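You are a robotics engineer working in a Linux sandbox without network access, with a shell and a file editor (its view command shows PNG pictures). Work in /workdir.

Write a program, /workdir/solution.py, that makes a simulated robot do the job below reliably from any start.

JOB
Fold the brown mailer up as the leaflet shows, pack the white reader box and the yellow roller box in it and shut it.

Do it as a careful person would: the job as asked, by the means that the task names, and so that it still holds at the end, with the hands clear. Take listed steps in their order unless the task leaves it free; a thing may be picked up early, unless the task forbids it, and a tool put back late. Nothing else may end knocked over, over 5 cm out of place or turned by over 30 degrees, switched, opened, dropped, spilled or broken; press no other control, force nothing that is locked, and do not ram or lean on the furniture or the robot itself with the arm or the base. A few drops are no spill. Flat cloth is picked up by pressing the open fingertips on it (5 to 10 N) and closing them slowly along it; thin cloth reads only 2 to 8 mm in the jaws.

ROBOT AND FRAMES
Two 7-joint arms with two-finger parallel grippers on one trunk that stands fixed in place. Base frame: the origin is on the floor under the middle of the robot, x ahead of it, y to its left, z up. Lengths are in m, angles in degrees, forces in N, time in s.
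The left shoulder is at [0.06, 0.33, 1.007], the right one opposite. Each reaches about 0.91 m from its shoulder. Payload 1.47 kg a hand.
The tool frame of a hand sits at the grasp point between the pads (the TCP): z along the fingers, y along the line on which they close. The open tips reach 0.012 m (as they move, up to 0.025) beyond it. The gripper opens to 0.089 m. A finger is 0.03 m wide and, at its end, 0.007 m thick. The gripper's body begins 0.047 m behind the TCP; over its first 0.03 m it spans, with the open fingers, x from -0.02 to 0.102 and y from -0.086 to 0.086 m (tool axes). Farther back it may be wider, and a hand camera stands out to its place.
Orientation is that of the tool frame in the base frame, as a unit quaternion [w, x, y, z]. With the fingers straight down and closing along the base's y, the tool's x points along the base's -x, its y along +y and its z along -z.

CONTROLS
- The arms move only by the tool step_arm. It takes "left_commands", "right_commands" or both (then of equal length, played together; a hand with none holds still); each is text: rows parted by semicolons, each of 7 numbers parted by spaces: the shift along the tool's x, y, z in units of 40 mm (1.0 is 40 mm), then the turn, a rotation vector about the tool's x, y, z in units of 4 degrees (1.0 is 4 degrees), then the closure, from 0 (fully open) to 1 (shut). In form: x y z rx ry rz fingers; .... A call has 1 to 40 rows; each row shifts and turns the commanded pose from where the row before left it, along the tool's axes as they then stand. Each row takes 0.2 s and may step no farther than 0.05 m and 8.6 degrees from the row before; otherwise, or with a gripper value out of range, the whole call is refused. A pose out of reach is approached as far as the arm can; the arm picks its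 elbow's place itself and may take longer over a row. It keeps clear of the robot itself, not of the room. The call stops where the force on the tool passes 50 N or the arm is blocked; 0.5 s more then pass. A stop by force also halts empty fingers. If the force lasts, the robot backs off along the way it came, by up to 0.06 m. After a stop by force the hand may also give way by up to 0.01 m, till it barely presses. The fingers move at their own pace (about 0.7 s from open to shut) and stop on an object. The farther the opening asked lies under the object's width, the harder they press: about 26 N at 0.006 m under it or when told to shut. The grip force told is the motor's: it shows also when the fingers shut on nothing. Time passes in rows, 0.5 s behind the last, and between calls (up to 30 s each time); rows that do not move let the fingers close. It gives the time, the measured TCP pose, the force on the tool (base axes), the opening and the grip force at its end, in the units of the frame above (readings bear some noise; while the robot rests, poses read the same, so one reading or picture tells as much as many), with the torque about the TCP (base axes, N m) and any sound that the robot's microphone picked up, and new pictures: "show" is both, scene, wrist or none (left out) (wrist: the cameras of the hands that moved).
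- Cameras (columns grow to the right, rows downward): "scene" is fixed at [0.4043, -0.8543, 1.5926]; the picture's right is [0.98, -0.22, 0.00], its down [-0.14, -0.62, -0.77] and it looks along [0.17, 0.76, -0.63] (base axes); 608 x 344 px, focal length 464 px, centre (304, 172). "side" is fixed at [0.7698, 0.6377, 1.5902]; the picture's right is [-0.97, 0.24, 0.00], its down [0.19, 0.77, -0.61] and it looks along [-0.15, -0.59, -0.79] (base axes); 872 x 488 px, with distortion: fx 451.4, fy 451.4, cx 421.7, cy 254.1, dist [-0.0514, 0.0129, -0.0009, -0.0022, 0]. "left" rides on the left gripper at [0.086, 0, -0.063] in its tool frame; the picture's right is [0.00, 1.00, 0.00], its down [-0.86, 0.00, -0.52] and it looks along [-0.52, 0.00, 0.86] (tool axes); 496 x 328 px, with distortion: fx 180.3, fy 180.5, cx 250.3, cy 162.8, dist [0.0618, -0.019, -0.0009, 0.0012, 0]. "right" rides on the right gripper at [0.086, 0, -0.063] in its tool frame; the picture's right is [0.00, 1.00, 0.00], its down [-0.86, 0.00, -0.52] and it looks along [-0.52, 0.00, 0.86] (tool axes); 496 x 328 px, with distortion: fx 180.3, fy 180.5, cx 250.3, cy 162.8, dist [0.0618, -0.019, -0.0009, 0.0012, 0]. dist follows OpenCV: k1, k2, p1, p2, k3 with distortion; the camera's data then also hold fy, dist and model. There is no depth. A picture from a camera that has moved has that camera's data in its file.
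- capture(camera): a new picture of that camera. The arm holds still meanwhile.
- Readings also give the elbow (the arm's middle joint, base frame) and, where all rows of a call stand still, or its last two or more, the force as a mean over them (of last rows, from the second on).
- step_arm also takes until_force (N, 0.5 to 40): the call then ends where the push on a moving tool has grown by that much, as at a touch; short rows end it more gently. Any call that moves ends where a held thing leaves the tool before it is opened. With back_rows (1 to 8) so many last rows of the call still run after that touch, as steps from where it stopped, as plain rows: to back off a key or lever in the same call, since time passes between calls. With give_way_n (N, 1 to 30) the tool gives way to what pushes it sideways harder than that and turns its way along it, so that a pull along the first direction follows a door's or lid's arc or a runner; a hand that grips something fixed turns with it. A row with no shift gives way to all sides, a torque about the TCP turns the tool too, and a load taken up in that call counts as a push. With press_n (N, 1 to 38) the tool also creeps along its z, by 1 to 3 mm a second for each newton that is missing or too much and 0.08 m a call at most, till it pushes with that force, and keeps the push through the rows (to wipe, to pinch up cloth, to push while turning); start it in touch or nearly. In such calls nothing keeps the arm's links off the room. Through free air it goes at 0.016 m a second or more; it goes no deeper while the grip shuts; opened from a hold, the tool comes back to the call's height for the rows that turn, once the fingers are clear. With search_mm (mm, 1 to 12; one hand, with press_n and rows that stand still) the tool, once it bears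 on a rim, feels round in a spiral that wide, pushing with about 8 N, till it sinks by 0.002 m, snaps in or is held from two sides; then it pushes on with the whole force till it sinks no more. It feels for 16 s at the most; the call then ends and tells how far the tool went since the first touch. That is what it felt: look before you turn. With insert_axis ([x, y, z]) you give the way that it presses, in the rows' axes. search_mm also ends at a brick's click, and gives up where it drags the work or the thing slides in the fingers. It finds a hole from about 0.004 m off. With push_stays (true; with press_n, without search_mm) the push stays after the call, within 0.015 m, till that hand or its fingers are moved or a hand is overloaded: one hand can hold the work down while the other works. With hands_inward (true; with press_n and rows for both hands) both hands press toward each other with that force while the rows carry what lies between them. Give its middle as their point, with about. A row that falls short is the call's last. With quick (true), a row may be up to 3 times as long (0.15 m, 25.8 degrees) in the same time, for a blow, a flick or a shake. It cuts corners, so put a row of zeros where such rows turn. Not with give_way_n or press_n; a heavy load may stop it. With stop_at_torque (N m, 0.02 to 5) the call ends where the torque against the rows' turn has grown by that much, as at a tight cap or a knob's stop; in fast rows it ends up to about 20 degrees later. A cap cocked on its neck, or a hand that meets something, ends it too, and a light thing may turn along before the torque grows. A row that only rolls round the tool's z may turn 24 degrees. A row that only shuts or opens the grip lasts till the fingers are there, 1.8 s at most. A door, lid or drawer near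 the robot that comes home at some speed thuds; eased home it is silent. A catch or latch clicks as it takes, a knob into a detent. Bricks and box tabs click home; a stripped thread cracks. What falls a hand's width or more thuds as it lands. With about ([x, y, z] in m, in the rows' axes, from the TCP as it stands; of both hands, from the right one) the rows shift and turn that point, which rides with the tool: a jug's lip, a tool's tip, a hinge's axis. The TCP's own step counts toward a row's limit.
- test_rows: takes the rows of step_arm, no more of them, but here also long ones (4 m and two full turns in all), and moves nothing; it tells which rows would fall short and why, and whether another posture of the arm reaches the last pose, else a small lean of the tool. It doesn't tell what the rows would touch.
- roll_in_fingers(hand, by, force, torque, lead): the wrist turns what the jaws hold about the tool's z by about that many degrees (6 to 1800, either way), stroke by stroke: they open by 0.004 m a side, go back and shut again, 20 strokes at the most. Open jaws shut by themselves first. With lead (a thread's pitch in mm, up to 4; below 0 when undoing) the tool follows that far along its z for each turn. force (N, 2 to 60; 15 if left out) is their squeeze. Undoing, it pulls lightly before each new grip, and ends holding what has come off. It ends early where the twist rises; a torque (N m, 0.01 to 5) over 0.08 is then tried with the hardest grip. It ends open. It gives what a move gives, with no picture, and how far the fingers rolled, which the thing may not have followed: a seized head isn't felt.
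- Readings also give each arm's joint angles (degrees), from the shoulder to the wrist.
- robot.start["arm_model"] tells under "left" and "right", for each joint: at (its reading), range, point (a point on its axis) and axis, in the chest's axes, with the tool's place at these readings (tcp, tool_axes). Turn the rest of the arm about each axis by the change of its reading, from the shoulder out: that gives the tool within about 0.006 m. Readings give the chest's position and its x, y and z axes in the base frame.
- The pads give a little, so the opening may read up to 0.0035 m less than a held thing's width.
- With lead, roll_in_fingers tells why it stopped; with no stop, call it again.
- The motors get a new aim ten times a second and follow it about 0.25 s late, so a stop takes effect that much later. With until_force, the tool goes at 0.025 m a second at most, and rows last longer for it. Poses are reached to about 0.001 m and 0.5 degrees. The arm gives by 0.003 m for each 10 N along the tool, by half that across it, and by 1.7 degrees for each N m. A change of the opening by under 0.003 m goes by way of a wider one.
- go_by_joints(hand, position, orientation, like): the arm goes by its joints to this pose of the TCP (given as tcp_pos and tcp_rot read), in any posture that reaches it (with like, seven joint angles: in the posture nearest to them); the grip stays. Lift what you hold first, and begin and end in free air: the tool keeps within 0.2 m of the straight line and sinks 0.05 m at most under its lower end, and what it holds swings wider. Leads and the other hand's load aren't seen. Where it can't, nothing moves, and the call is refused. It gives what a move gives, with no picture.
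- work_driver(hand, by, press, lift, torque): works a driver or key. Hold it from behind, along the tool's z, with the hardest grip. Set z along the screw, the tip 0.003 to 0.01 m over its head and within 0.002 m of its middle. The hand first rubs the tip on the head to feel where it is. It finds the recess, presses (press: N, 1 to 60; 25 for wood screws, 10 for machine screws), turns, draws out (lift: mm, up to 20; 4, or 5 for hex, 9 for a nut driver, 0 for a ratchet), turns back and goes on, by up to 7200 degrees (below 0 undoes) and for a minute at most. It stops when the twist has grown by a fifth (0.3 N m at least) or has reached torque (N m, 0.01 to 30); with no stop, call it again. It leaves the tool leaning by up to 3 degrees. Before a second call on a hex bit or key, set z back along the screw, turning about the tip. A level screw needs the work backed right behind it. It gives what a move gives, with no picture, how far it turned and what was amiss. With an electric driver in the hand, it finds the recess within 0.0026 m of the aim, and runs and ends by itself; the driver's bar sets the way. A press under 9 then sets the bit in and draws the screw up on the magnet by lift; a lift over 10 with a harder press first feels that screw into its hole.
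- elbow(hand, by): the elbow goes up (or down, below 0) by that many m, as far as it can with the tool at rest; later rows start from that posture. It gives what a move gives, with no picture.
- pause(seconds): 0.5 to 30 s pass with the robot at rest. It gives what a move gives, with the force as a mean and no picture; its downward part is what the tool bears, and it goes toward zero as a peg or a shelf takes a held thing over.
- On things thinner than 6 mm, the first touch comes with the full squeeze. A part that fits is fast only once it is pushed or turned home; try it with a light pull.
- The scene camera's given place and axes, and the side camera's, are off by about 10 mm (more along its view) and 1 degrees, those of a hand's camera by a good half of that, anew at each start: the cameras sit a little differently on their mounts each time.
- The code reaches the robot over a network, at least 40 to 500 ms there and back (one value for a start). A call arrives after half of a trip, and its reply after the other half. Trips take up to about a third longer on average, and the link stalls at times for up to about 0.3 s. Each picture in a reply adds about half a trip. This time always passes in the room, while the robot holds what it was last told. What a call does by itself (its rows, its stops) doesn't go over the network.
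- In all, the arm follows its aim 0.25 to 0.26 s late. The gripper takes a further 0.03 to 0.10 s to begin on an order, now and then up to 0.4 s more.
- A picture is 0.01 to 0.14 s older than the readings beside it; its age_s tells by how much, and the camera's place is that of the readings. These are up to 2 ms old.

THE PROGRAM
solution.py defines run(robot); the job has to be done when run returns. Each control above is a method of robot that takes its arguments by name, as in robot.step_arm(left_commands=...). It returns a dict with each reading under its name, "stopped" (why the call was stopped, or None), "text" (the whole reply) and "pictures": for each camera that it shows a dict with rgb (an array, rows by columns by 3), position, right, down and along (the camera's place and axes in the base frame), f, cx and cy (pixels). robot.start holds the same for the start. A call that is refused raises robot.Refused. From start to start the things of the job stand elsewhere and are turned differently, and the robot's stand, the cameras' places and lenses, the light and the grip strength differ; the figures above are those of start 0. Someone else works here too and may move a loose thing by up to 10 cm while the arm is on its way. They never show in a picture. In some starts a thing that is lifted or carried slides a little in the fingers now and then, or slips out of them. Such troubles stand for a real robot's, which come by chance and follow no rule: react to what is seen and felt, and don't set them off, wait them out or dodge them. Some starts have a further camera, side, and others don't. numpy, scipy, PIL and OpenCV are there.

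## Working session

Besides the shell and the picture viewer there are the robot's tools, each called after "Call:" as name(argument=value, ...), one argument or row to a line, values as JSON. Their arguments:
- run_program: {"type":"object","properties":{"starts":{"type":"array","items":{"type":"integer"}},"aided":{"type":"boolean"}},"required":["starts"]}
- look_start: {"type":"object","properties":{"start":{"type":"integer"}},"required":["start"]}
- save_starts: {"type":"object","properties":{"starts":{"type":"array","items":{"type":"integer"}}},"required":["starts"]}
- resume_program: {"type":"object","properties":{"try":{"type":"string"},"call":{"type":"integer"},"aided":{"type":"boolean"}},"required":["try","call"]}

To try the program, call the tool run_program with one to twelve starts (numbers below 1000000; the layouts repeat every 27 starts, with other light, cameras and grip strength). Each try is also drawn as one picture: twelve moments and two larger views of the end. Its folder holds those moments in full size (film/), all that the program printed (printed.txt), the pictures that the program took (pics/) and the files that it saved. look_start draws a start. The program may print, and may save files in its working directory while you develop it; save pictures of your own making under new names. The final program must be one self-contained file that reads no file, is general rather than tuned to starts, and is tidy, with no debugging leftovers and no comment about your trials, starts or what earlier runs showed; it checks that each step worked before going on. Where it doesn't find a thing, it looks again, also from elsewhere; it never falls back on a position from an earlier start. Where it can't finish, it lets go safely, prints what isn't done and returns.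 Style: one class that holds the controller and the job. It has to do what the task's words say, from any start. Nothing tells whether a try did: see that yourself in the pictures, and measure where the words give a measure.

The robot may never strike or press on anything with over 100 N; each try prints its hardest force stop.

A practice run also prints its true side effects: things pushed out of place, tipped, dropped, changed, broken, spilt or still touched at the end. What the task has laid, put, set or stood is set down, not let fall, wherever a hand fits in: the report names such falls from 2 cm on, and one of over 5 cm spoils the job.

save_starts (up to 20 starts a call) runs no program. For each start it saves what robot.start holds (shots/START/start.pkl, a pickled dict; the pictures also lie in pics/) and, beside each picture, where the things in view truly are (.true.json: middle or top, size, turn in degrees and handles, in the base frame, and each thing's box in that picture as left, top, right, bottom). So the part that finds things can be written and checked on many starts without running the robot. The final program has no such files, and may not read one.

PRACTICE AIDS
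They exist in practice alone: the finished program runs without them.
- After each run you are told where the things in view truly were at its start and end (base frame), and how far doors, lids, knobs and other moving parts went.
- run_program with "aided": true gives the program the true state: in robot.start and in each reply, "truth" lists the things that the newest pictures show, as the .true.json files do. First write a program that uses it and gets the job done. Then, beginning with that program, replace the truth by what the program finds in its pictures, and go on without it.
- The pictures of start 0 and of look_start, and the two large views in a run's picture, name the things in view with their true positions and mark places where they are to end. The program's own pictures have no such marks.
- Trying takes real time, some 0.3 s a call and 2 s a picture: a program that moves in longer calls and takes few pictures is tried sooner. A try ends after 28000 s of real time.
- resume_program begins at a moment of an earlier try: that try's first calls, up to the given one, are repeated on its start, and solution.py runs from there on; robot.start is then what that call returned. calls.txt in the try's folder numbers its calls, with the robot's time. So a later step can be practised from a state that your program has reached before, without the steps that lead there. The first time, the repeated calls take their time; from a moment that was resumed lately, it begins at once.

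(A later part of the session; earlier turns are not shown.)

Call:
run_program(
  starts=[0,7,9,20,26],
  aided=true,
)

```text
start 0: the program ran to its end; ended at 169 s after 84 calls; force stops 0; side effects: none; picture: runs/050_start0/film.png
truly, at the start (base frame, m): brown mailer middle [0.553, 0.097, 0.742], turned -75.0 degrees; white reader box middle [0.653, -0.307, 0.749], turned 39.0 degrees; brown mailer inside top [0.557, 0.098, 0.743], turned -75.0 degrees; yellow roller box middle [0.806, 0.377, 0.749], turned -85.0 degrees; brown mailer left inner wall middle [0.503, 0.287, 0.742], turned to -0.0 degrees (shut 90.0, open 0.0); brown mailer left wall top middle [0.511, 0.255, 0.742], turned to -0.0 degrees (shut 90.0, open 0.0); brown mailer left outer wall middle [0.52, 0.222, 0.742], turned to 0.0 degrees (shut 90.0, open 0.0); brown mailer left front ear middle [0.439, 0.192, 0.742], turned to -0.0 degrees (shut 90.0, open 0.0); red keypad box middle [0.518, 0.384, 0.749], turned -108.0 degrees; brown mailer left back ear middle [0.605, 0.235, 0.742], turned to -0.0 degrees (shut 90.0, open 0.0); brown mailer front wall middle [0.469, 0.075, 0.742], turned to -0.0 degrees (shut 90.0, open 0.0); spare printer module middle [0.634, 0.415, 0.756], turned -105.0 degrees; brown mailer left lid wing middle [0.692, 0.247, 0.742], turned to -0.0 degrees (shut 90.0, open 0.0); brown mailer back wall middle [0.637, 0.12, 0.742], turned to 0.0 degrees (shut 90.0, open 0.0); brown mailer lid middle [0.72, 0.141, 0.742], turned to -0.0 degrees (shut 90.0, open 0.0); brown mailer right front ear middle [0.5, -0.04, 0.742], turned to -0.0 degrees (shut 90.0, open 0.0)
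truly, at the end (base frame, m): brown mailer middle [0.519, 0.066, 0.742], turned -73.0 degrees; white reader box middle [0.653, -0.307, 0.749], turned 39.0 degrees; brown mailer inside top [0.523, 0.067, 0.743], turned -73.0 degrees; yellow roller box middle [0.806, 0.377, 0.749], turned -85.0 degrees; brown mailer left inner wall middle [0.463, 0.254, 0.742], turned to 0.1 degrees (shut 90.0, open 0.0); brown mailer left wall top middle [0.473, 0.222, 0.742], turned to 0.1 degrees (shut 90.0, open 0.0); green display box middle [0.471, -0.212, 0.749], turned -115.0 degrees; brown mailer right front ear middle [0.472, -0.074, 0.742], turned to 0.6 degrees (shut 90.0, open 0.0); brown mailer left outer wall middle [0.482, 0.189, 0.742], turned to 0.0 degrees (shut 90.0, open 0.0); brown mailer right inner wall middle [0.576, -0.122, 0.742], turned to 0.1 degrees (shut 90.0, open 0.0); brown mailer right wall top middle [0.566, -0.09, 0.742], turned to 0.2 degrees (shut 90.0, open 0.0); brown mailer left back ear middle [0.567, 0.205, 0.742], turned to 0.0 degrees (shut 90.0, open 0.0); brown mailer right outer wall middle [0.556, -0.058, 0.742], turned to 0.2 degrees (shut 90.0, open 0.0); red keypad box middle [0.518, 0.384, 0.749], turned -108.0 degrees; brown mailer left front ear middle [0.403, 0.156, 0.742], turned to 0.3 degrees (shut 90.0, open 0.0); blue battery middle [0.658, -0.149, 0.749], turned -69.0 degrees
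truly, parts that move: brown mailer left inner wall turns from 90 (shut) to 0 (open) degrees: -0 at the start, -0 to 0.1 on the way, 0.1 at the end; brown mailer left wall top turns from 90 (shut) to 0 (open) degrees: -0 at the start, -0 to 0.1 on the way, 0.1 at the end; brown mailer left outer wall turns from 90 (shut) to 0 (open) degrees: 0 at the start, 0 to 0.1 on the way, 0 at the end; brown mailer left front ear turns from 90 (shut) to 0 (open) degrees: -0 at the start, -0 to 0.3 on the way, 0.3 at the end; brown mailer left back ear turns from 90 (shut) to 0 (open) degrees: -0 at the start, -0 to 0.4 on the way, 0 at the end; brown mailer front wall turns from 90 (shut) to 0 (open) degrees: -0 at the start, -0 to 0.1 on the way, 0.1 at the end; brown mailer left lid wing turns from 90 (shut) to 0 (open) degrees: -0 at the start, -0 to 1.2 on the way, 0 at the end; brown mailer back wall turns from 90 (shut) to 0 (open) degrees: 0 at the start, 0 to 0.1 on the way, -0 at the end
Trying to place the blank: the blank did not follow the fingers
Trying to place the blank: the blank did not follow the fingers
Trying to place the blank: the blank did not follow the fingers
Not done: place the blank, fold up the front wall, start the back crease, fold up the back wall, fold in the right ears, fold in the left ears, raise the left side flap, raise the right side flap, stand the walls upright, roll in the right wall, roll in the left wall, pack the white reader box, pack the yellow roller box, fold the tuck flap, fold the right wing, fold the left wing, shut the lid

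start 7: the program ran to its end; ended at 380 s after 214 calls; force stops 1, the hardest at 55 N; side effects: spares front is still touched; picture: runs/050_start7/film.png
truly, at the start (base frame, m): brown mailer middle [0.493, -0.002, 0.741], turned -129.0 degrees; white reader box middle [0.644, -0.285, 0.749], turned 55.0 degrees; brown mailer inside top [0.496, -0.005, 0.743], turned -129.0 degrees; yellow roller box middle [0.726, 0.296, 0.749], turned 117.0 degrees; short divider middle [0.46, 0.87, 0.756], turned -90.0 degrees; short divider middle [0.43, 0.87, 0.756], turned -90.0 degrees; divider rack middle [0.445, 0.87, 0.746], turned -90.0 degrees; short divider middle [0.4, 0.87, 0.756], turned -90.0 degrees; cover sheet middle [0.56, 0.57, 0.776], turned 0.0 degrees; green display box middle [0.488, -0.354, 0.749], turned -81.0 degrees; brown mailer right lid wing middle [0.557, -0.197, 0.741], turned to 0.0 degrees (shut 90.0, open 0.0); brown mailer right back ear middle [0.483, -0.15, 0.741], turned to 0.0 degrees (shut 90.0, open 0.0); sheet rest middle [0.56, 0.57, 0.757], turned 0.0 degrees; blue battery middle [0.584, -0.369, 0.749], turned -113.0 degrees; brown mailer right inner wall middle [0.369, -0.154, 0.741], turned to 0.0 degrees (shut 90.0, open 0.0); brown mailer right wall top middle [0.39, -0.128, 0.741], turned to 0.0 degrees (shut 90.0, open 0.0)
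truly, at the end (base frame, m): brown mailer middle [0.492, -0.02, 0.741], turned -91.0 degrees; white reader box middle [0.644, -0.285, 0.749], turned 55.0 degrees; brown mailer inside top [0.496, -0.02, 0.743], turned -91.0 degrees; yellow roller box middle [0.726, 0.296, 0.749], turned 117.0 degrees; brown mailer left front ear middle [0.439, 0.082, 0.779], turned to 74.3 degrees (shut 90.0, open 0.0); brown mailer front wall middle [0.417, -0.019, 0.765], turned to 51.0 degrees (shut 90.0, open 0.0); brown mailer left outer wall middle [0.495, 0.103, 0.759], turned to 35.4 degrees (shut 90.0, open 0.0); brown mailer left wall top middle [0.496, 0.13, 0.779], turned to 1.1 degrees (shut 90.0, open 0.0); brown mailer left back ear middle [0.545, 0.08, 0.779], turned to 74.8 degrees (shut 90.0, open 0.0); brown mailer left inner wall middle [0.496, 0.157, 0.799], turned to 1.2 degrees (shut 90.0, open 0.0); brown mailer back wall middle [0.564, -0.022, 0.768], turned to 60.2 degrees (shut 90.0, open 0.0); brown mailer right front ear middle [0.434, -0.121, 0.779], turned to 74.2 degrees (shut 90.0, open 0.0); brown mailer right inner wall middle [0.488, -0.197, 0.8], turned to 1.2 degrees (shut 90.0, open 0.0); red keypad box middle [0.397, 0.209, 0.749], turned -91.0 degrees; brown mailer right outer wall middle [0.49, -0.144, 0.759], turned to 35.7 degrees (shut 90.0, open 0.0); brown mailer right back ear middle [0.54, -0.122, 0.779], turned to 77.3 degrees (shut 90.0, open 0.0)
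truly, parts that move: brown mailer right lid wing turns from 90 (shut) to 0 (open) degrees: 0 at the start, 0 to 0.3 on the way, 0.2 at the end; brown mailer right back ear turns from 90 (shut) to 0 (open) degrees: 0 at the start, -4.3 to 147.4 on the way, 77.3 at the end; brown mailer right inner wall turns from 90 (shut) to 0 (open) degrees: 0 at the start, 0 to 7.5 on the way, 1.2 at the end; brown mailer right wall top turns from 90 (shut) to 0 (open) degrees: 0 at the start, 0 to 8.6 on the way, 1.1 at the end; brown mailer right outer wall turns from 90 (shut) to 0 (open) degrees: -0 at the start, -0 to 90.9 on the way, 35.7 at the end; brown mailer back wall turns from 90 (shut) to 0 (open) degrees: -0 at the start, -0.1 to 139.3 on the way, 60.2 at the end; brown mailer left front ear turns from 90 (shut) to 0 (open) degrees: -0 at the start, -15.4 to 147.5 on the way, 74.3 at the end; brown mailer front wall turns from 90 (shut) to 0 (open) degrees: 0 at the start, 0 to 143.3 on the way, 51 at the end
Trying to place the blank: the blank did not follow the fingers
Trying to stand the walls upright: the back wall stands at only 75 degrees
Trying to stand the walls upright: the arm was stopped: stopped in row 10 (left hand): the force on the tool passed its limit at 55 N (the readings are from after the stop); the commanded pose is now the measured one
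Trying to stand the walls upright: the left hand missed the front wall
quit at 380.2

start 9: the program ran to its end; ended at 350 s after 204 calls; force stops 0; side effects: none; picture: runs/050_start9/film.png
truly, at the start (base frame, m): brown mailer middle [0.462, -0.068, 0.741], turned -61.0 degrees; white reader box middle [0.686, -0.3, 0.749], turned 10.0 degrees; brown mailer inside top [0.466, -0.066, 0.743], turned -61.0 degrees; yellow roller box middle [0.681, 0.27, 0.749], turned 75.0 degrees; cover sheet middle [0.56, 0.52, 0.776], turned 0.0 degrees; sheet rest middle [0.56, 0.52, 0.757], turned 0.0 degrees; short divider middle [0.46, 0.82, 0.756], turned -90.0 degrees; short divider middle [0.43, 0.82, 0.756], turned -90.0 degrees; brown mailer right front ear middle [0.445, -0.215, 0.741], turned to -0.0 degrees (shut 90.0, open 0.0); green display box middle [0.454, -0.321, 0.749], turned -90.0 degrees; short divider middle [0.4, 0.82, 0.756], turned -90.0 degrees; divider rack middle [0.445, 0.82, 0.746], turned -90.0 degrees; brown mailer front wall middle [0.387, -0.11, 0.741], turned to 0.0 degrees (shut 90.0, open 0.0); brown mailer right outer wall middle [0.525, -0.181, 0.741], turned to -0.0 degrees (shut 90.0, open 0.0); brown mailer right wall top middle [0.541, -0.211, 0.741], turned to 0.0 degrees (shut 90.0, open 0.0); brown mailer right inner wall middle [0.557, -0.24, 0.741], turned to 0.0 degrees (shut 90.0, open 0.0)
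truly, at the end (base frame, m): brown mailer middle [0.41, -0.056, 0.741], turned -88.0 degrees; white reader box middle [0.686, -0.3, 0.749], turned 10.0 degrees; brown mailer inside top [0.414, -0.056, 0.743], turned -88.0 degrees; yellow roller box middle [0.681, 0.27, 0.749], turned 75.0 degrees; brown mailer left inner wall middle [0.404, 0.133, 0.779], turned to 1.1 degrees (shut 90.0, open 0.0); brown mailer left lid wing middle [0.507, 0.057, 0.849], turned to 0.8 degrees (shut 90.0, open 0.0); brown mailer right lid wing middle [0.514, -0.162, 0.849], turned to 0.2 degrees (shut 90.0, open 0.0); brown mailer left wall top middle [0.405, 0.102, 0.766], turned to 1.0 degrees (shut 90.0, open 0.0); brown mailer right inner wall middle [0.416, -0.249, 0.762], turned to 1.2 degrees (shut 90.0, open 0.0); brown mailer right front ear middle [0.371, -0.159, 0.777], turned to 73.8 degrees (shut 90.0, open 0.0); brown mailer left front ear middle [0.365, 0.044, 0.777], turned to 75.7 degrees (shut 90.0, open 0.0); brown mailer right wall top middle [0.415, -0.217, 0.755], turned to 1.1 degrees (shut 90.0, open 0.0); brown mailer left back ear middle [0.452, 0.047, 0.778], turned to 75.9 degrees (shut 90.0, open 0.0); brown mailer right back ear middle [0.458, -0.156, 0.778], turned to 74.4 degrees (shut 90.0, open 0.0); brown mailer left outer wall middle [0.406, 0.071, 0.753], turned to 22.0 degrees (shut 90.0, open 0.0); brown mailer right outer wall middle [0.414, -0.184, 0.748], turned to 11.6 degrees (shut 90.0, open 0.0)
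truly, parts that move: brown mailer right front ear turns from 90 (shut) to 0 (open) degrees: -0 at the start, -16.8 to 147.6 on the way, 73.8 at the end; brown mailer front wall turns from 90 (shut) to 0 (open) degrees: 0 at the start, -3 to 143.5 on the way, 72.3 at the end; brown mailer right outer wall turns from 90 (shut) to 0 (open) degrees: -0 at the start, -0 to 91 on the way, 11.6 at the end; brown mailer right wall top turns from 90 (shut) to 0 (open) degrees: 0 at the start, -0.1 to 8.3 on the way, 1.1 at the end; brown mailer right inner wall turns from 90 (shut) to 0 (open) degrees: 0 at the start, 0 to 7.1 on the way, 1.2 at the end; brown mailer right back ear turns from 90 (shut) to 0 (open) degrees: 0 at the start, -4.6 to 148.3 on the way, 74.4 at the end; brown mailer left back ear turns from 90 (shut) to 0 (open) degrees: 0 at the start, -4.8 to 144.3 on the way, 75.9 at the end; brown mailer left lid wing turns from 90 (shut) to 0 (open) degrees: 0 at the start, 0 to 1 on the way, 0.8 at the end
Trying to roll in the right wall: the right wall is not rolled in
Trying to roll in the right wall: the mailer does not look as it should
Trying to roll in the right wall: the mailer does not look as it should
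Not done: roll in the right wall, roll in the left wall, pack the white reader box, pack the yellow roller box, fold the tuck flap, fold the right wing, fold the left wing, shut the lid

start 20: the program ran to its end; ended at 319 s after 188 calls; force stops 1, the hardest at 55 N; side effects: none; picture: runs/050_start20/film.png
truly, at the start (base frame, m): brown mailer middle [0.485, -0.08, 0.742], turned -26.0 degrees; white reader box middle [0.587, -0.321, 0.749], turned 26.0 degrees; brown mailer inside top [0.487, -0.077, 0.743], turned -26.0 degrees; yellow roller box middle [0.63, 0.359, 0.749], turned -174.0 degrees; brown mailer left lid wing middle [0.463, 0.123, 0.742], turned to -0.0 degrees (shut 90.0, open 0.0); spare printer module middle [0.521, 0.285, 0.756], turned -96.0 degrees; brown mailer left back ear middle [0.415, 0.05, 0.742], turned to -0.0 degrees (shut 90.0, open 0.0); red keypad box middle [0.302, 0.241, 0.749], turned -97.0 degrees; brown mailer lid middle [0.561, 0.074, 0.742], turned to -0.0 degrees (shut 90.0, open 0.0); brown mailer tuck flap middle [0.597, 0.148, 0.741], turned to 0.0 degrees (shut 90.0, open 0.0); brown mailer back wall middle [0.524, -0.002, 0.742], turned to 0.0 degrees (shut 90.0, open 0.0); brown mailer left wall top middle [0.339, -0.008, 0.742], turned to -0.0 degrees (shut 90.0, open 0.0); brown mailer left inner wall middle [0.309, 0.007, 0.742], turned to -0.0 degrees (shut 90.0, open 0.0); brown mailer left outer wall middle [0.369, -0.023, 0.742], turned to 0.0 degrees (shut 90.0, open 0.0); brown mailer right lid wing middle [0.66, 0.027, 0.742], turned to -0.0 degrees (shut 90.0, open 0.0); brown mailer left front ear middle [0.34, -0.104, 0.742], turned to -0.0 degrees (shut 90.0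, open 0.0)
truly, at the end (base frame, m): brown mailer middle [0.411, 0.02, 0.741], turned -87.0 degrees; white reader box middle [0.587, -0.321, 0.749], turned 26.0 degrees; brown mailer inside top [0.415, 0.02, 0.743], turned -87.0 degrees; yellow roller box middle [0.63, 0.359, 0.749], turned -174.0 degrees; brown mailer right inner wall middle [0.42, -0.156, 0.801], turned to 1.2 degrees (shut 90.0, open 0.0); brown mailer left inner wall middle [0.403, 0.198, 0.798], turned to 1.2 degrees (shut 90.0, open 0.0); brown mailer right wall top middle [0.419, -0.13, 0.78], turned to 1.1 degrees (shut 90.0, open 0.0); brown mailer left wall top middle [0.404, 0.172, 0.778], turned to 1.1 degrees (shut 90.0, open 0.0); brown mailer left lid wing middle [0.519, 0.135, 0.843], turned to 0.8 degrees (shut 90.0, open 0.0); brown mailer right front ear middle [0.363, -0.083, 0.779], turned to 76.6 degrees (shut 90.0, open 0.0); brown mailer right lid wing middle [0.53, -0.084, 0.843], turned to 0.8 degrees (shut 90.0, open 0.0); brown mailer left front ear middle [0.353, 0.119, 0.779], turned to 73.6 degrees (shut 90.0, open 0.0); brown mailer right outer wall middle [0.417, -0.103, 0.76], turned to 36.7 degrees (shut 90.0, open 0.0); brown mailer left back ear middle [0.456, 0.124, 0.779], turned to 75.2 degrees (shut 90.0, open 0.0); brown mailer left outer wall middle [0.405, 0.144, 0.759], turned to 34.3 degrees (shut 90.0, open 0.0); brown mailer right back ear middle [0.466, -0.079, 0.779], turned to 74.5 degrees (shut 90.0, open 0.0)
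truly, parts that move: brown mailer left lid wing turns from 90 (shut) to 0 (open) degrees: -0 at the start, -0 to 0.9 on the way, 0.8 at the end; brown mailer left back ear turns from 90 (shut) to 0 (open) degrees: -0 at the start, -4.7 to 150 on the way, 75.2 at the end; brown mailer lid turns from 90 (shut) to 0 (open) degrees: -0 at the start, -0 to 1.7 on the way, 0 at the end; brown mailer tuck flap turns from 90 (shut) to 0 (open) degrees: 0 at the start, 0 to 0 on the way, 0 at the end; brown mailer back wall turns from 90 (shut) to 0 (open) degrees: 0 at the start, -0.1 to 139.5 on the way, 60.7 at the end; brown mailer left wall top turns from 90 (shut) to 0 (open) degrees: -0 at the start, -0.2 to 8.2 on the way, 1.1 at the end; brown mailer left inner wall turns from 90 (shut) to 0 (open) degrees: -0 at the start, -0 to 7.3 on the way, 1.2 at the end; brown mailer left outer wall turns from 90 (shut) to 0 (open) degrees: 0 at the start, 0 to 90.6 on the way, 34.3 at the end
Trying to stand the walls upright: the back wall stands at only 66 degrees
Trying to stand the walls upright: the arm was stopped: stopped in row 10 (left hand): the force on the tool passed its limit at 55 N (the readings are from after the stop); the commanded pose is now the measured one
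Trying to stand the walls upright: the left hand missed the front wall
Not done: stand the walls upright, roll in the right wall, roll in the left wall, pack the white reader box, pack the yellow roller box, fold the tuck flap, fold the right wing, fold the left wing, shut the lid

start 26: the program ran to its end; ended at 166 s after 80 calls; force stops 0; side effects: none; picture: runs/050_start26/film.png
truly, at the start (base frame, m): brown mailer middle [0.578, 0.096, 0.741], turned -93.0 degrees; white reader box middle [0.743, -0.184, 0.749], turned 39.0 degrees; brown mailer inside top [0.582, 0.095, 0.743], turned -93.0 degrees; yellow roller box middle [0.777, 0.443, 0.749], turned 89.0 degrees
truly, at the end (base frame, m): brown mailer middle [0.538, 0.061, 0.742], turned -79.0 degrees; white reader box middle [0.743, -0.184, 0.749], turned 39.0 degrees; brown mailer inside top [0.542, 0.062, 0.743], turned -79.0 degrees; yellow roller box middle [0.777, 0.443, 0.749], turned 89.0 degrees; brown mailer left inner wall middle [0.499, 0.253, 0.742], turned to 0.0 degrees (shut 90.0, open 0.0); brown mailer left wall top middle [0.506, 0.22, 0.742], turned to 0.1 degrees (shut 90.0, open 0.0); brown mailer right inner wall middle [0.577, -0.132, 0.743], turned to 0.2 degrees (shut 90.0, open 0.0); brown mailer left outer wall middle [0.513, 0.187, 0.742], turned to 0.0 degrees (shut 90.0, open 0.0); brown mailer right wall top middle [0.57, -0.099, 0.742], turned to 0.3 degrees (shut 90.0, open 0.0); brown mailer right front ear middle [0.478, -0.074, 0.742], turned to 0.6 degrees (shut 90.0, open 0.0); brown mailer right outer wall middle [0.564, -0.066, 0.742], turned to 0.6 degrees (shut 90.0, open 0.0); brown mailer left back ear middle [0.598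, 0.195, 0.742], turned to 0.0 degrees (shut 90.0, open 0.0); brown mailer left front ear middle [0.431, 0.161, 0.742], turned to 0.0 degrees (shut 90.0, open 0.0); green display box middle [0.653, -0.175, 0.749], turned -115.0 degrees; brown mailer right back ear middle [0.646, -0.04, 0.742], turned to 0.5 degrees (shut 90.0, open 0.0); red keypad box middle [0.579, 0.433, 0.749], turned -65.0 degrees
truly, parts that move: brown mailer right inner wall turns from 90 (shut) to 0 (open) degrees: 0 at the start, 0 to 0.2 on the way, 0.2 at the end; brown mailer right wall top turns from 90 (shut) to 0 (open) degrees: 0 at the start, 0 to 0.3 on the way, 0.3 at the end; brown mailer right front ear turns from 90 (shut) to 0 (open) degrees: -0 at the start, -0 to 0.6 on the way, 0.6 at the end; brown mailer right outer wall turns from 90 (shut) to 0 (open) degrees: -0 at the start, -0 to 0.6 on the way, 0.6 at the end; brown mailer right back ear turns from 90 (shut) to 0 (open) degrees: 0 at the start, 0 to 0.5 on the way, 0.5 at the end; brown mailer front wall turns from 90 (shut) to 0 (open) degrees: 0 at the start, 0 to 0 on the way, -0 at the end; brown mailer right lid wing turns from 90 (shut) to 0 (open) degrees: 0 at the start, 0 to 0.6 on the way, 0.6 at the end; brown mailer left front ear turns from 90 (shut) to 0 (open) degrees: -0 at the start, -0 to -0 on the way, 0 at the end
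Trying to place the blank: the left finger missed its notch
Trying to place the blank: the blank did not follow the fingers
Trying to place the blank: the blank did not follow the fingers
Not done: place the blank, fold up the front wall, start the back crease, fold up the back wall, fold in the right ears, fold in the left ears, raise the left side flap, raise the right side flap, stand the walls upright, roll in the right wall, roll in the left wall, pack the white reader box, pack the yellow roller box, fold the tuck flap, fold the right wing, fold the left wing, shut the lid
```

```bash
cd /workdir; ls; wc -l src/*.py; cat src/00_head.py src/05_model.py
```

```text
__pycache__
build.py
dev.py
dev_tail.py
ev.py
exp1.py
geo.py
handview.py
kin.py
layouts.py
lg.py
lk.py
log.txt
m.py
m2.py
m3.py
mock.py
mont.py
off.py
old_steps.py
ov.py
pics
raw.txt
runs
shots
solution.py
src
start0
steps.py
steps_041.py
t1.py
util.py
v
  122 src/00_head.py
   46 src/05_model.py
  218 src/10_motion.py
  194 src/20_vision.py
  135 src/30_search.py
  120 src/40_slide.py
  366 src/50_fold.py
  154 src/60_pack.py
  107 src/70_shut.py
   53 src/90_run.py
 1515 total
"""Fold a roll-end mailer, pack the reader box and the roller box in it and shut it.

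Lengths are in mm and angles in degrees. The mailer's frame has its origin on the bench under the
middle of the base panel, u to the right, v toward the lid and z up. A waypoint is a tuple of the
TCP's position, the tool's axes (both in the robot's frame) and the closure of the jaws.
"""
import cv2
import numpy as np
from scipy import ndimage, sparse
from scipy.sparse.csgraph import dijkstra
from scipy.spatial.transform import Rotation

BENCH = 740.0
CARD = 3.0
JAWS = 88.9
AREA = ((120, 1000), (-620, 620))  # the part of the bench that is searched, in x and y
ARM_STIFFNESS = 2.4  # N per mm
RIGHT, LEFT = 1, -1
HAND = {RIGHT: 'right', LEFT: 'left'}

# Creases of the blank, and the heights and lengths that follow from them.
SIDE_U, WALL_V, HINGE_Z = 98.3, 56.5, 1.2
OUTER, TOP, STRIP = 61.0, 6.9, 128.0
LID_Z, LID, WING_U, EAR_U = 62.0, 109.7, 86.6, 95.0
RIM_U, RIM_Z = 95.0, 63.5
NOTCH = (119.0, 121.5)  # where a finger fits between a back ear and a wing

# Outlines beside the blank over which the fingers pass low while they fold it.
ELBOW_ROOM = (((-255, -35), (255, -35), (255, 15), (-255, 15)), ((-90, 200), (125, 200), (125, 250), (90, 292), (-90, 292)),
              ((-165, -125), (165, -125), (165, 105), (-165, 105)))

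# The things to pack: the colour of each, the share of it that the label leaves, how well a find must match
# (2 is perfect), its size, and its place in the mailer along u.
GOODS = {
    'white reader box': dict(colour='white', share=0.85, match=1.6, size=(56, 40, 18), u=27),
    'yellow roller box': dict(colour='yellow', share=0.2, match=1.43, size=(78, 30, 18), u=-26),
}

# Ways to take a box, the best first: the wrist's lean toward the camera, its tilt across, and the jaws' skew.
# Only a hand that leans toward its camera fits under the raised lid.
GRASPS = ([(lean, tilt, skew) for skew in (0, 15, -15) for tilt in (0, 12, -12) for lean in (12, 20)]
          + [(lean, tilt, 0) for tilt in (0, 12, -12) for lean in (0, -15, -30)])

# Spheres that enclose a hand behind its fingers: middle in tool axes, and radius.
HAND_SPHERES = np.array([[90, 0, -78, 28], [0, 0, -100, 60], [0, 52, -50, 22], [0, -52, -50, 22], [0, 0, -200, 48]])
NARROW = (15, 0, 0)  # the narrow side of the fingertips, in tool axes

# Corners of the shut fingertips in tool axes, from the middle of their end.
FINGER_CORNERS = np.array([[x, side * y, -h] for x in (-15, 15) for side in (-1, 1)
                           for y, h in ((4.6, 0), (11.5, 7.5))])


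def sind(angle):
    return np.sin(np.radians(angle))


def cosd(angle):
    return np.cos(np.radians(angle))


def heading(angle):
    return np.array([cosd(angle), sind(angle)])


def wrap(angle, period=360):
    return (angle + period / 2) % period - period / 2


def rotation(axis, angle):
    """Matrix that turns about a unit axis."""
    x, y, z = axis
    cross = np.array([[0, -z, y], [z, 0, -x], [-y, x, 0]])
    return np.eye(3) + sind(angle) * cross + (1 - cosd(angle)) * cross @ cross


def yawed(angle):
    return rotation((0, 0, 1), angle)


def blend(first, second, share):
    """Axes part of the way from the first to the second."""
    return first @ Rotation.from_rotvec(share * Rotation.from_matrix(first.T @ second).as_rotvec()).as_matrix()


def downward(camera, lean=0, toward=0):
    """Tool axes with the fingers down, the camera on one bearing and the wrist leaning toward another."""
    return yawed(toward) @ rotation((0, 1, 0), lean) @ yawed(camera - toward) @ np.diag([1., -1, -1])


def sideways(wrist, camera):
    """Tool axes with the wrist in one direction from the fingers and the camera nearest to another."""
    z = -np.array(wrist, float) / np.linalg.norm(wrist)
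    x = np.array(camera, float) - z * (z @ camera)
    x /= np.linalg.norm(x)
    return np.column_stack([x, np.cross(z, x), z])


def tip_reach(closure):
    """How far the fingertips stand out beyond the TCP."""
    return np.sqrt(55 ** 2 - (JAWS * (1 - closure) / 2 - 9) ** 2) - 30.04


def closure_for(width):
    return 1 - width / JAWS


def touching(point, push, axes):
    """Place of the shut fingertips at which they just reach a card's face at the point."""
    push = np.array(push, float) / np.linalg.norm(push)
    return np.array(point, float) - push * (CARD / 2 + (FINGER_CORNERS @ axes.T @ push).max())



def swung(angle, radius):
    """Distance out from its crease and height of a point on the outer face of a raised wall."""
    return radius * cosd(angle) + 1.3 * sind(angle), HINGE_Z + radius * sind(angle) - 1.3 * cosd(angle)


def on_lid(angle, u, length, inward=0.0):
    """Point of the lid, tipped forward from upright by the angle: so far from its crease and off its middle plane."""
    return np.array([u, WALL_V - length * sind(angle) - inward * cosd(angle),
                     LID_Z + length * cosd(angle) - inward * sind(angle)])

def blank_panels():
    """Each panel of the flat blank: its parent, a point of its crease, the way out from it, and its outline.

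    The base has no parent; its angle tells how far it has tipped up about the back crease."""
    def both(half):
        return half + [(-u, v) for u, v in reversed(half)]

    panels = {
        'base': (None, (0, WALL_V), (0, -1), both([(SIDE_U, -WALL_V), (SIDE_U, WALL_V)])),
        'front wall': ('base', (0, -WALL_V), (0, -1), both(
            [(EAR_U, -WALL_V), (EAR_U, -116.7), (11, -116.7), (9.5, -111.2), (5.5, -107.2)])),
        'back wall': ('base', (0, WALL_V), (0, 1), both([(EAR_U, WALL_V), (EAR_U, 117.3)])),
        'lid': ('back wall', (0, 117.3), (0, 1), both([(WING_U, 117.3), (WING_U, 227)])),
        'tuck flap': ('lid', (0, 227), (0, 1), both([(82, 227), (82, 259), (79, 270), (71, 278), (60, 281)])),
    }
    ear = [(EAR_U, 59.5), (147, 59.5), (147, 99), (122, 114), (EAR_U, 115)]
    wing = [(WING_U, 121), (110, 131), (128, 148), (139, 167), (139, 203), (WING_U, 221)]
    inner = [(166.2, 53.5), (224.5, 51), (224.5, 41), (227, 40), (227, 20), (224.5, 19)]
    for side, hand in HAND.items():
        half = {
            'front ear': ('front wall', EAR_U, [(u, -v) for u, v in ear]),
            'back ear': ('back wall', EAR_U, ear),
            'lid wing': ('lid', WING_U, wing),
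            'outer wall': ('base', SIDE_U, [(SIDE_U, -57.5), (159.3, -57.5), (159.3, 57.5), (SIDE_U, 57.5)]),
            'wall top': (hand + ' outer wall', 159.3, [(159.3, -57.5), (166.2, -53.5), (166.2, 53.5), (159.3, 57.5)]),
            'inner wall': (hand + ' wall top', 166.2, inner + [(u, -v) for u, v in reversed(inner)]),
        }
        for name, (parent, crease, outline) in half.items():
            panels[hand + ' ' + name] = (parent, (side * crease, 0), (side, 0), [(side * u, v) for u, v in outline])
    return panels


def rim_points(outline, spacing=4):
    """Points along a closed outline in the card's middle plane, and the outline's direction at each."""
    points, tangents = [], []
    for start, end in zip(np.array(outline, float), np.roll(outline, -1, axis=0)):
        length = np.linalg.norm(end - start)
        count = int(np.ceil(length / spacing))
        points += [start + (end - start) * (index + 0.5) / count for index in range(count)]
        tangents += [(end - start) / length] * count
    return np.c_[points, np.full(len(points), CARD / 2)], np.c_[tangents, np.zeros(len(points))]


PANELS = blank_panels()
RIMS = {name: rim_points(panel[3]) for name, panel in PANELS.items()}
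```

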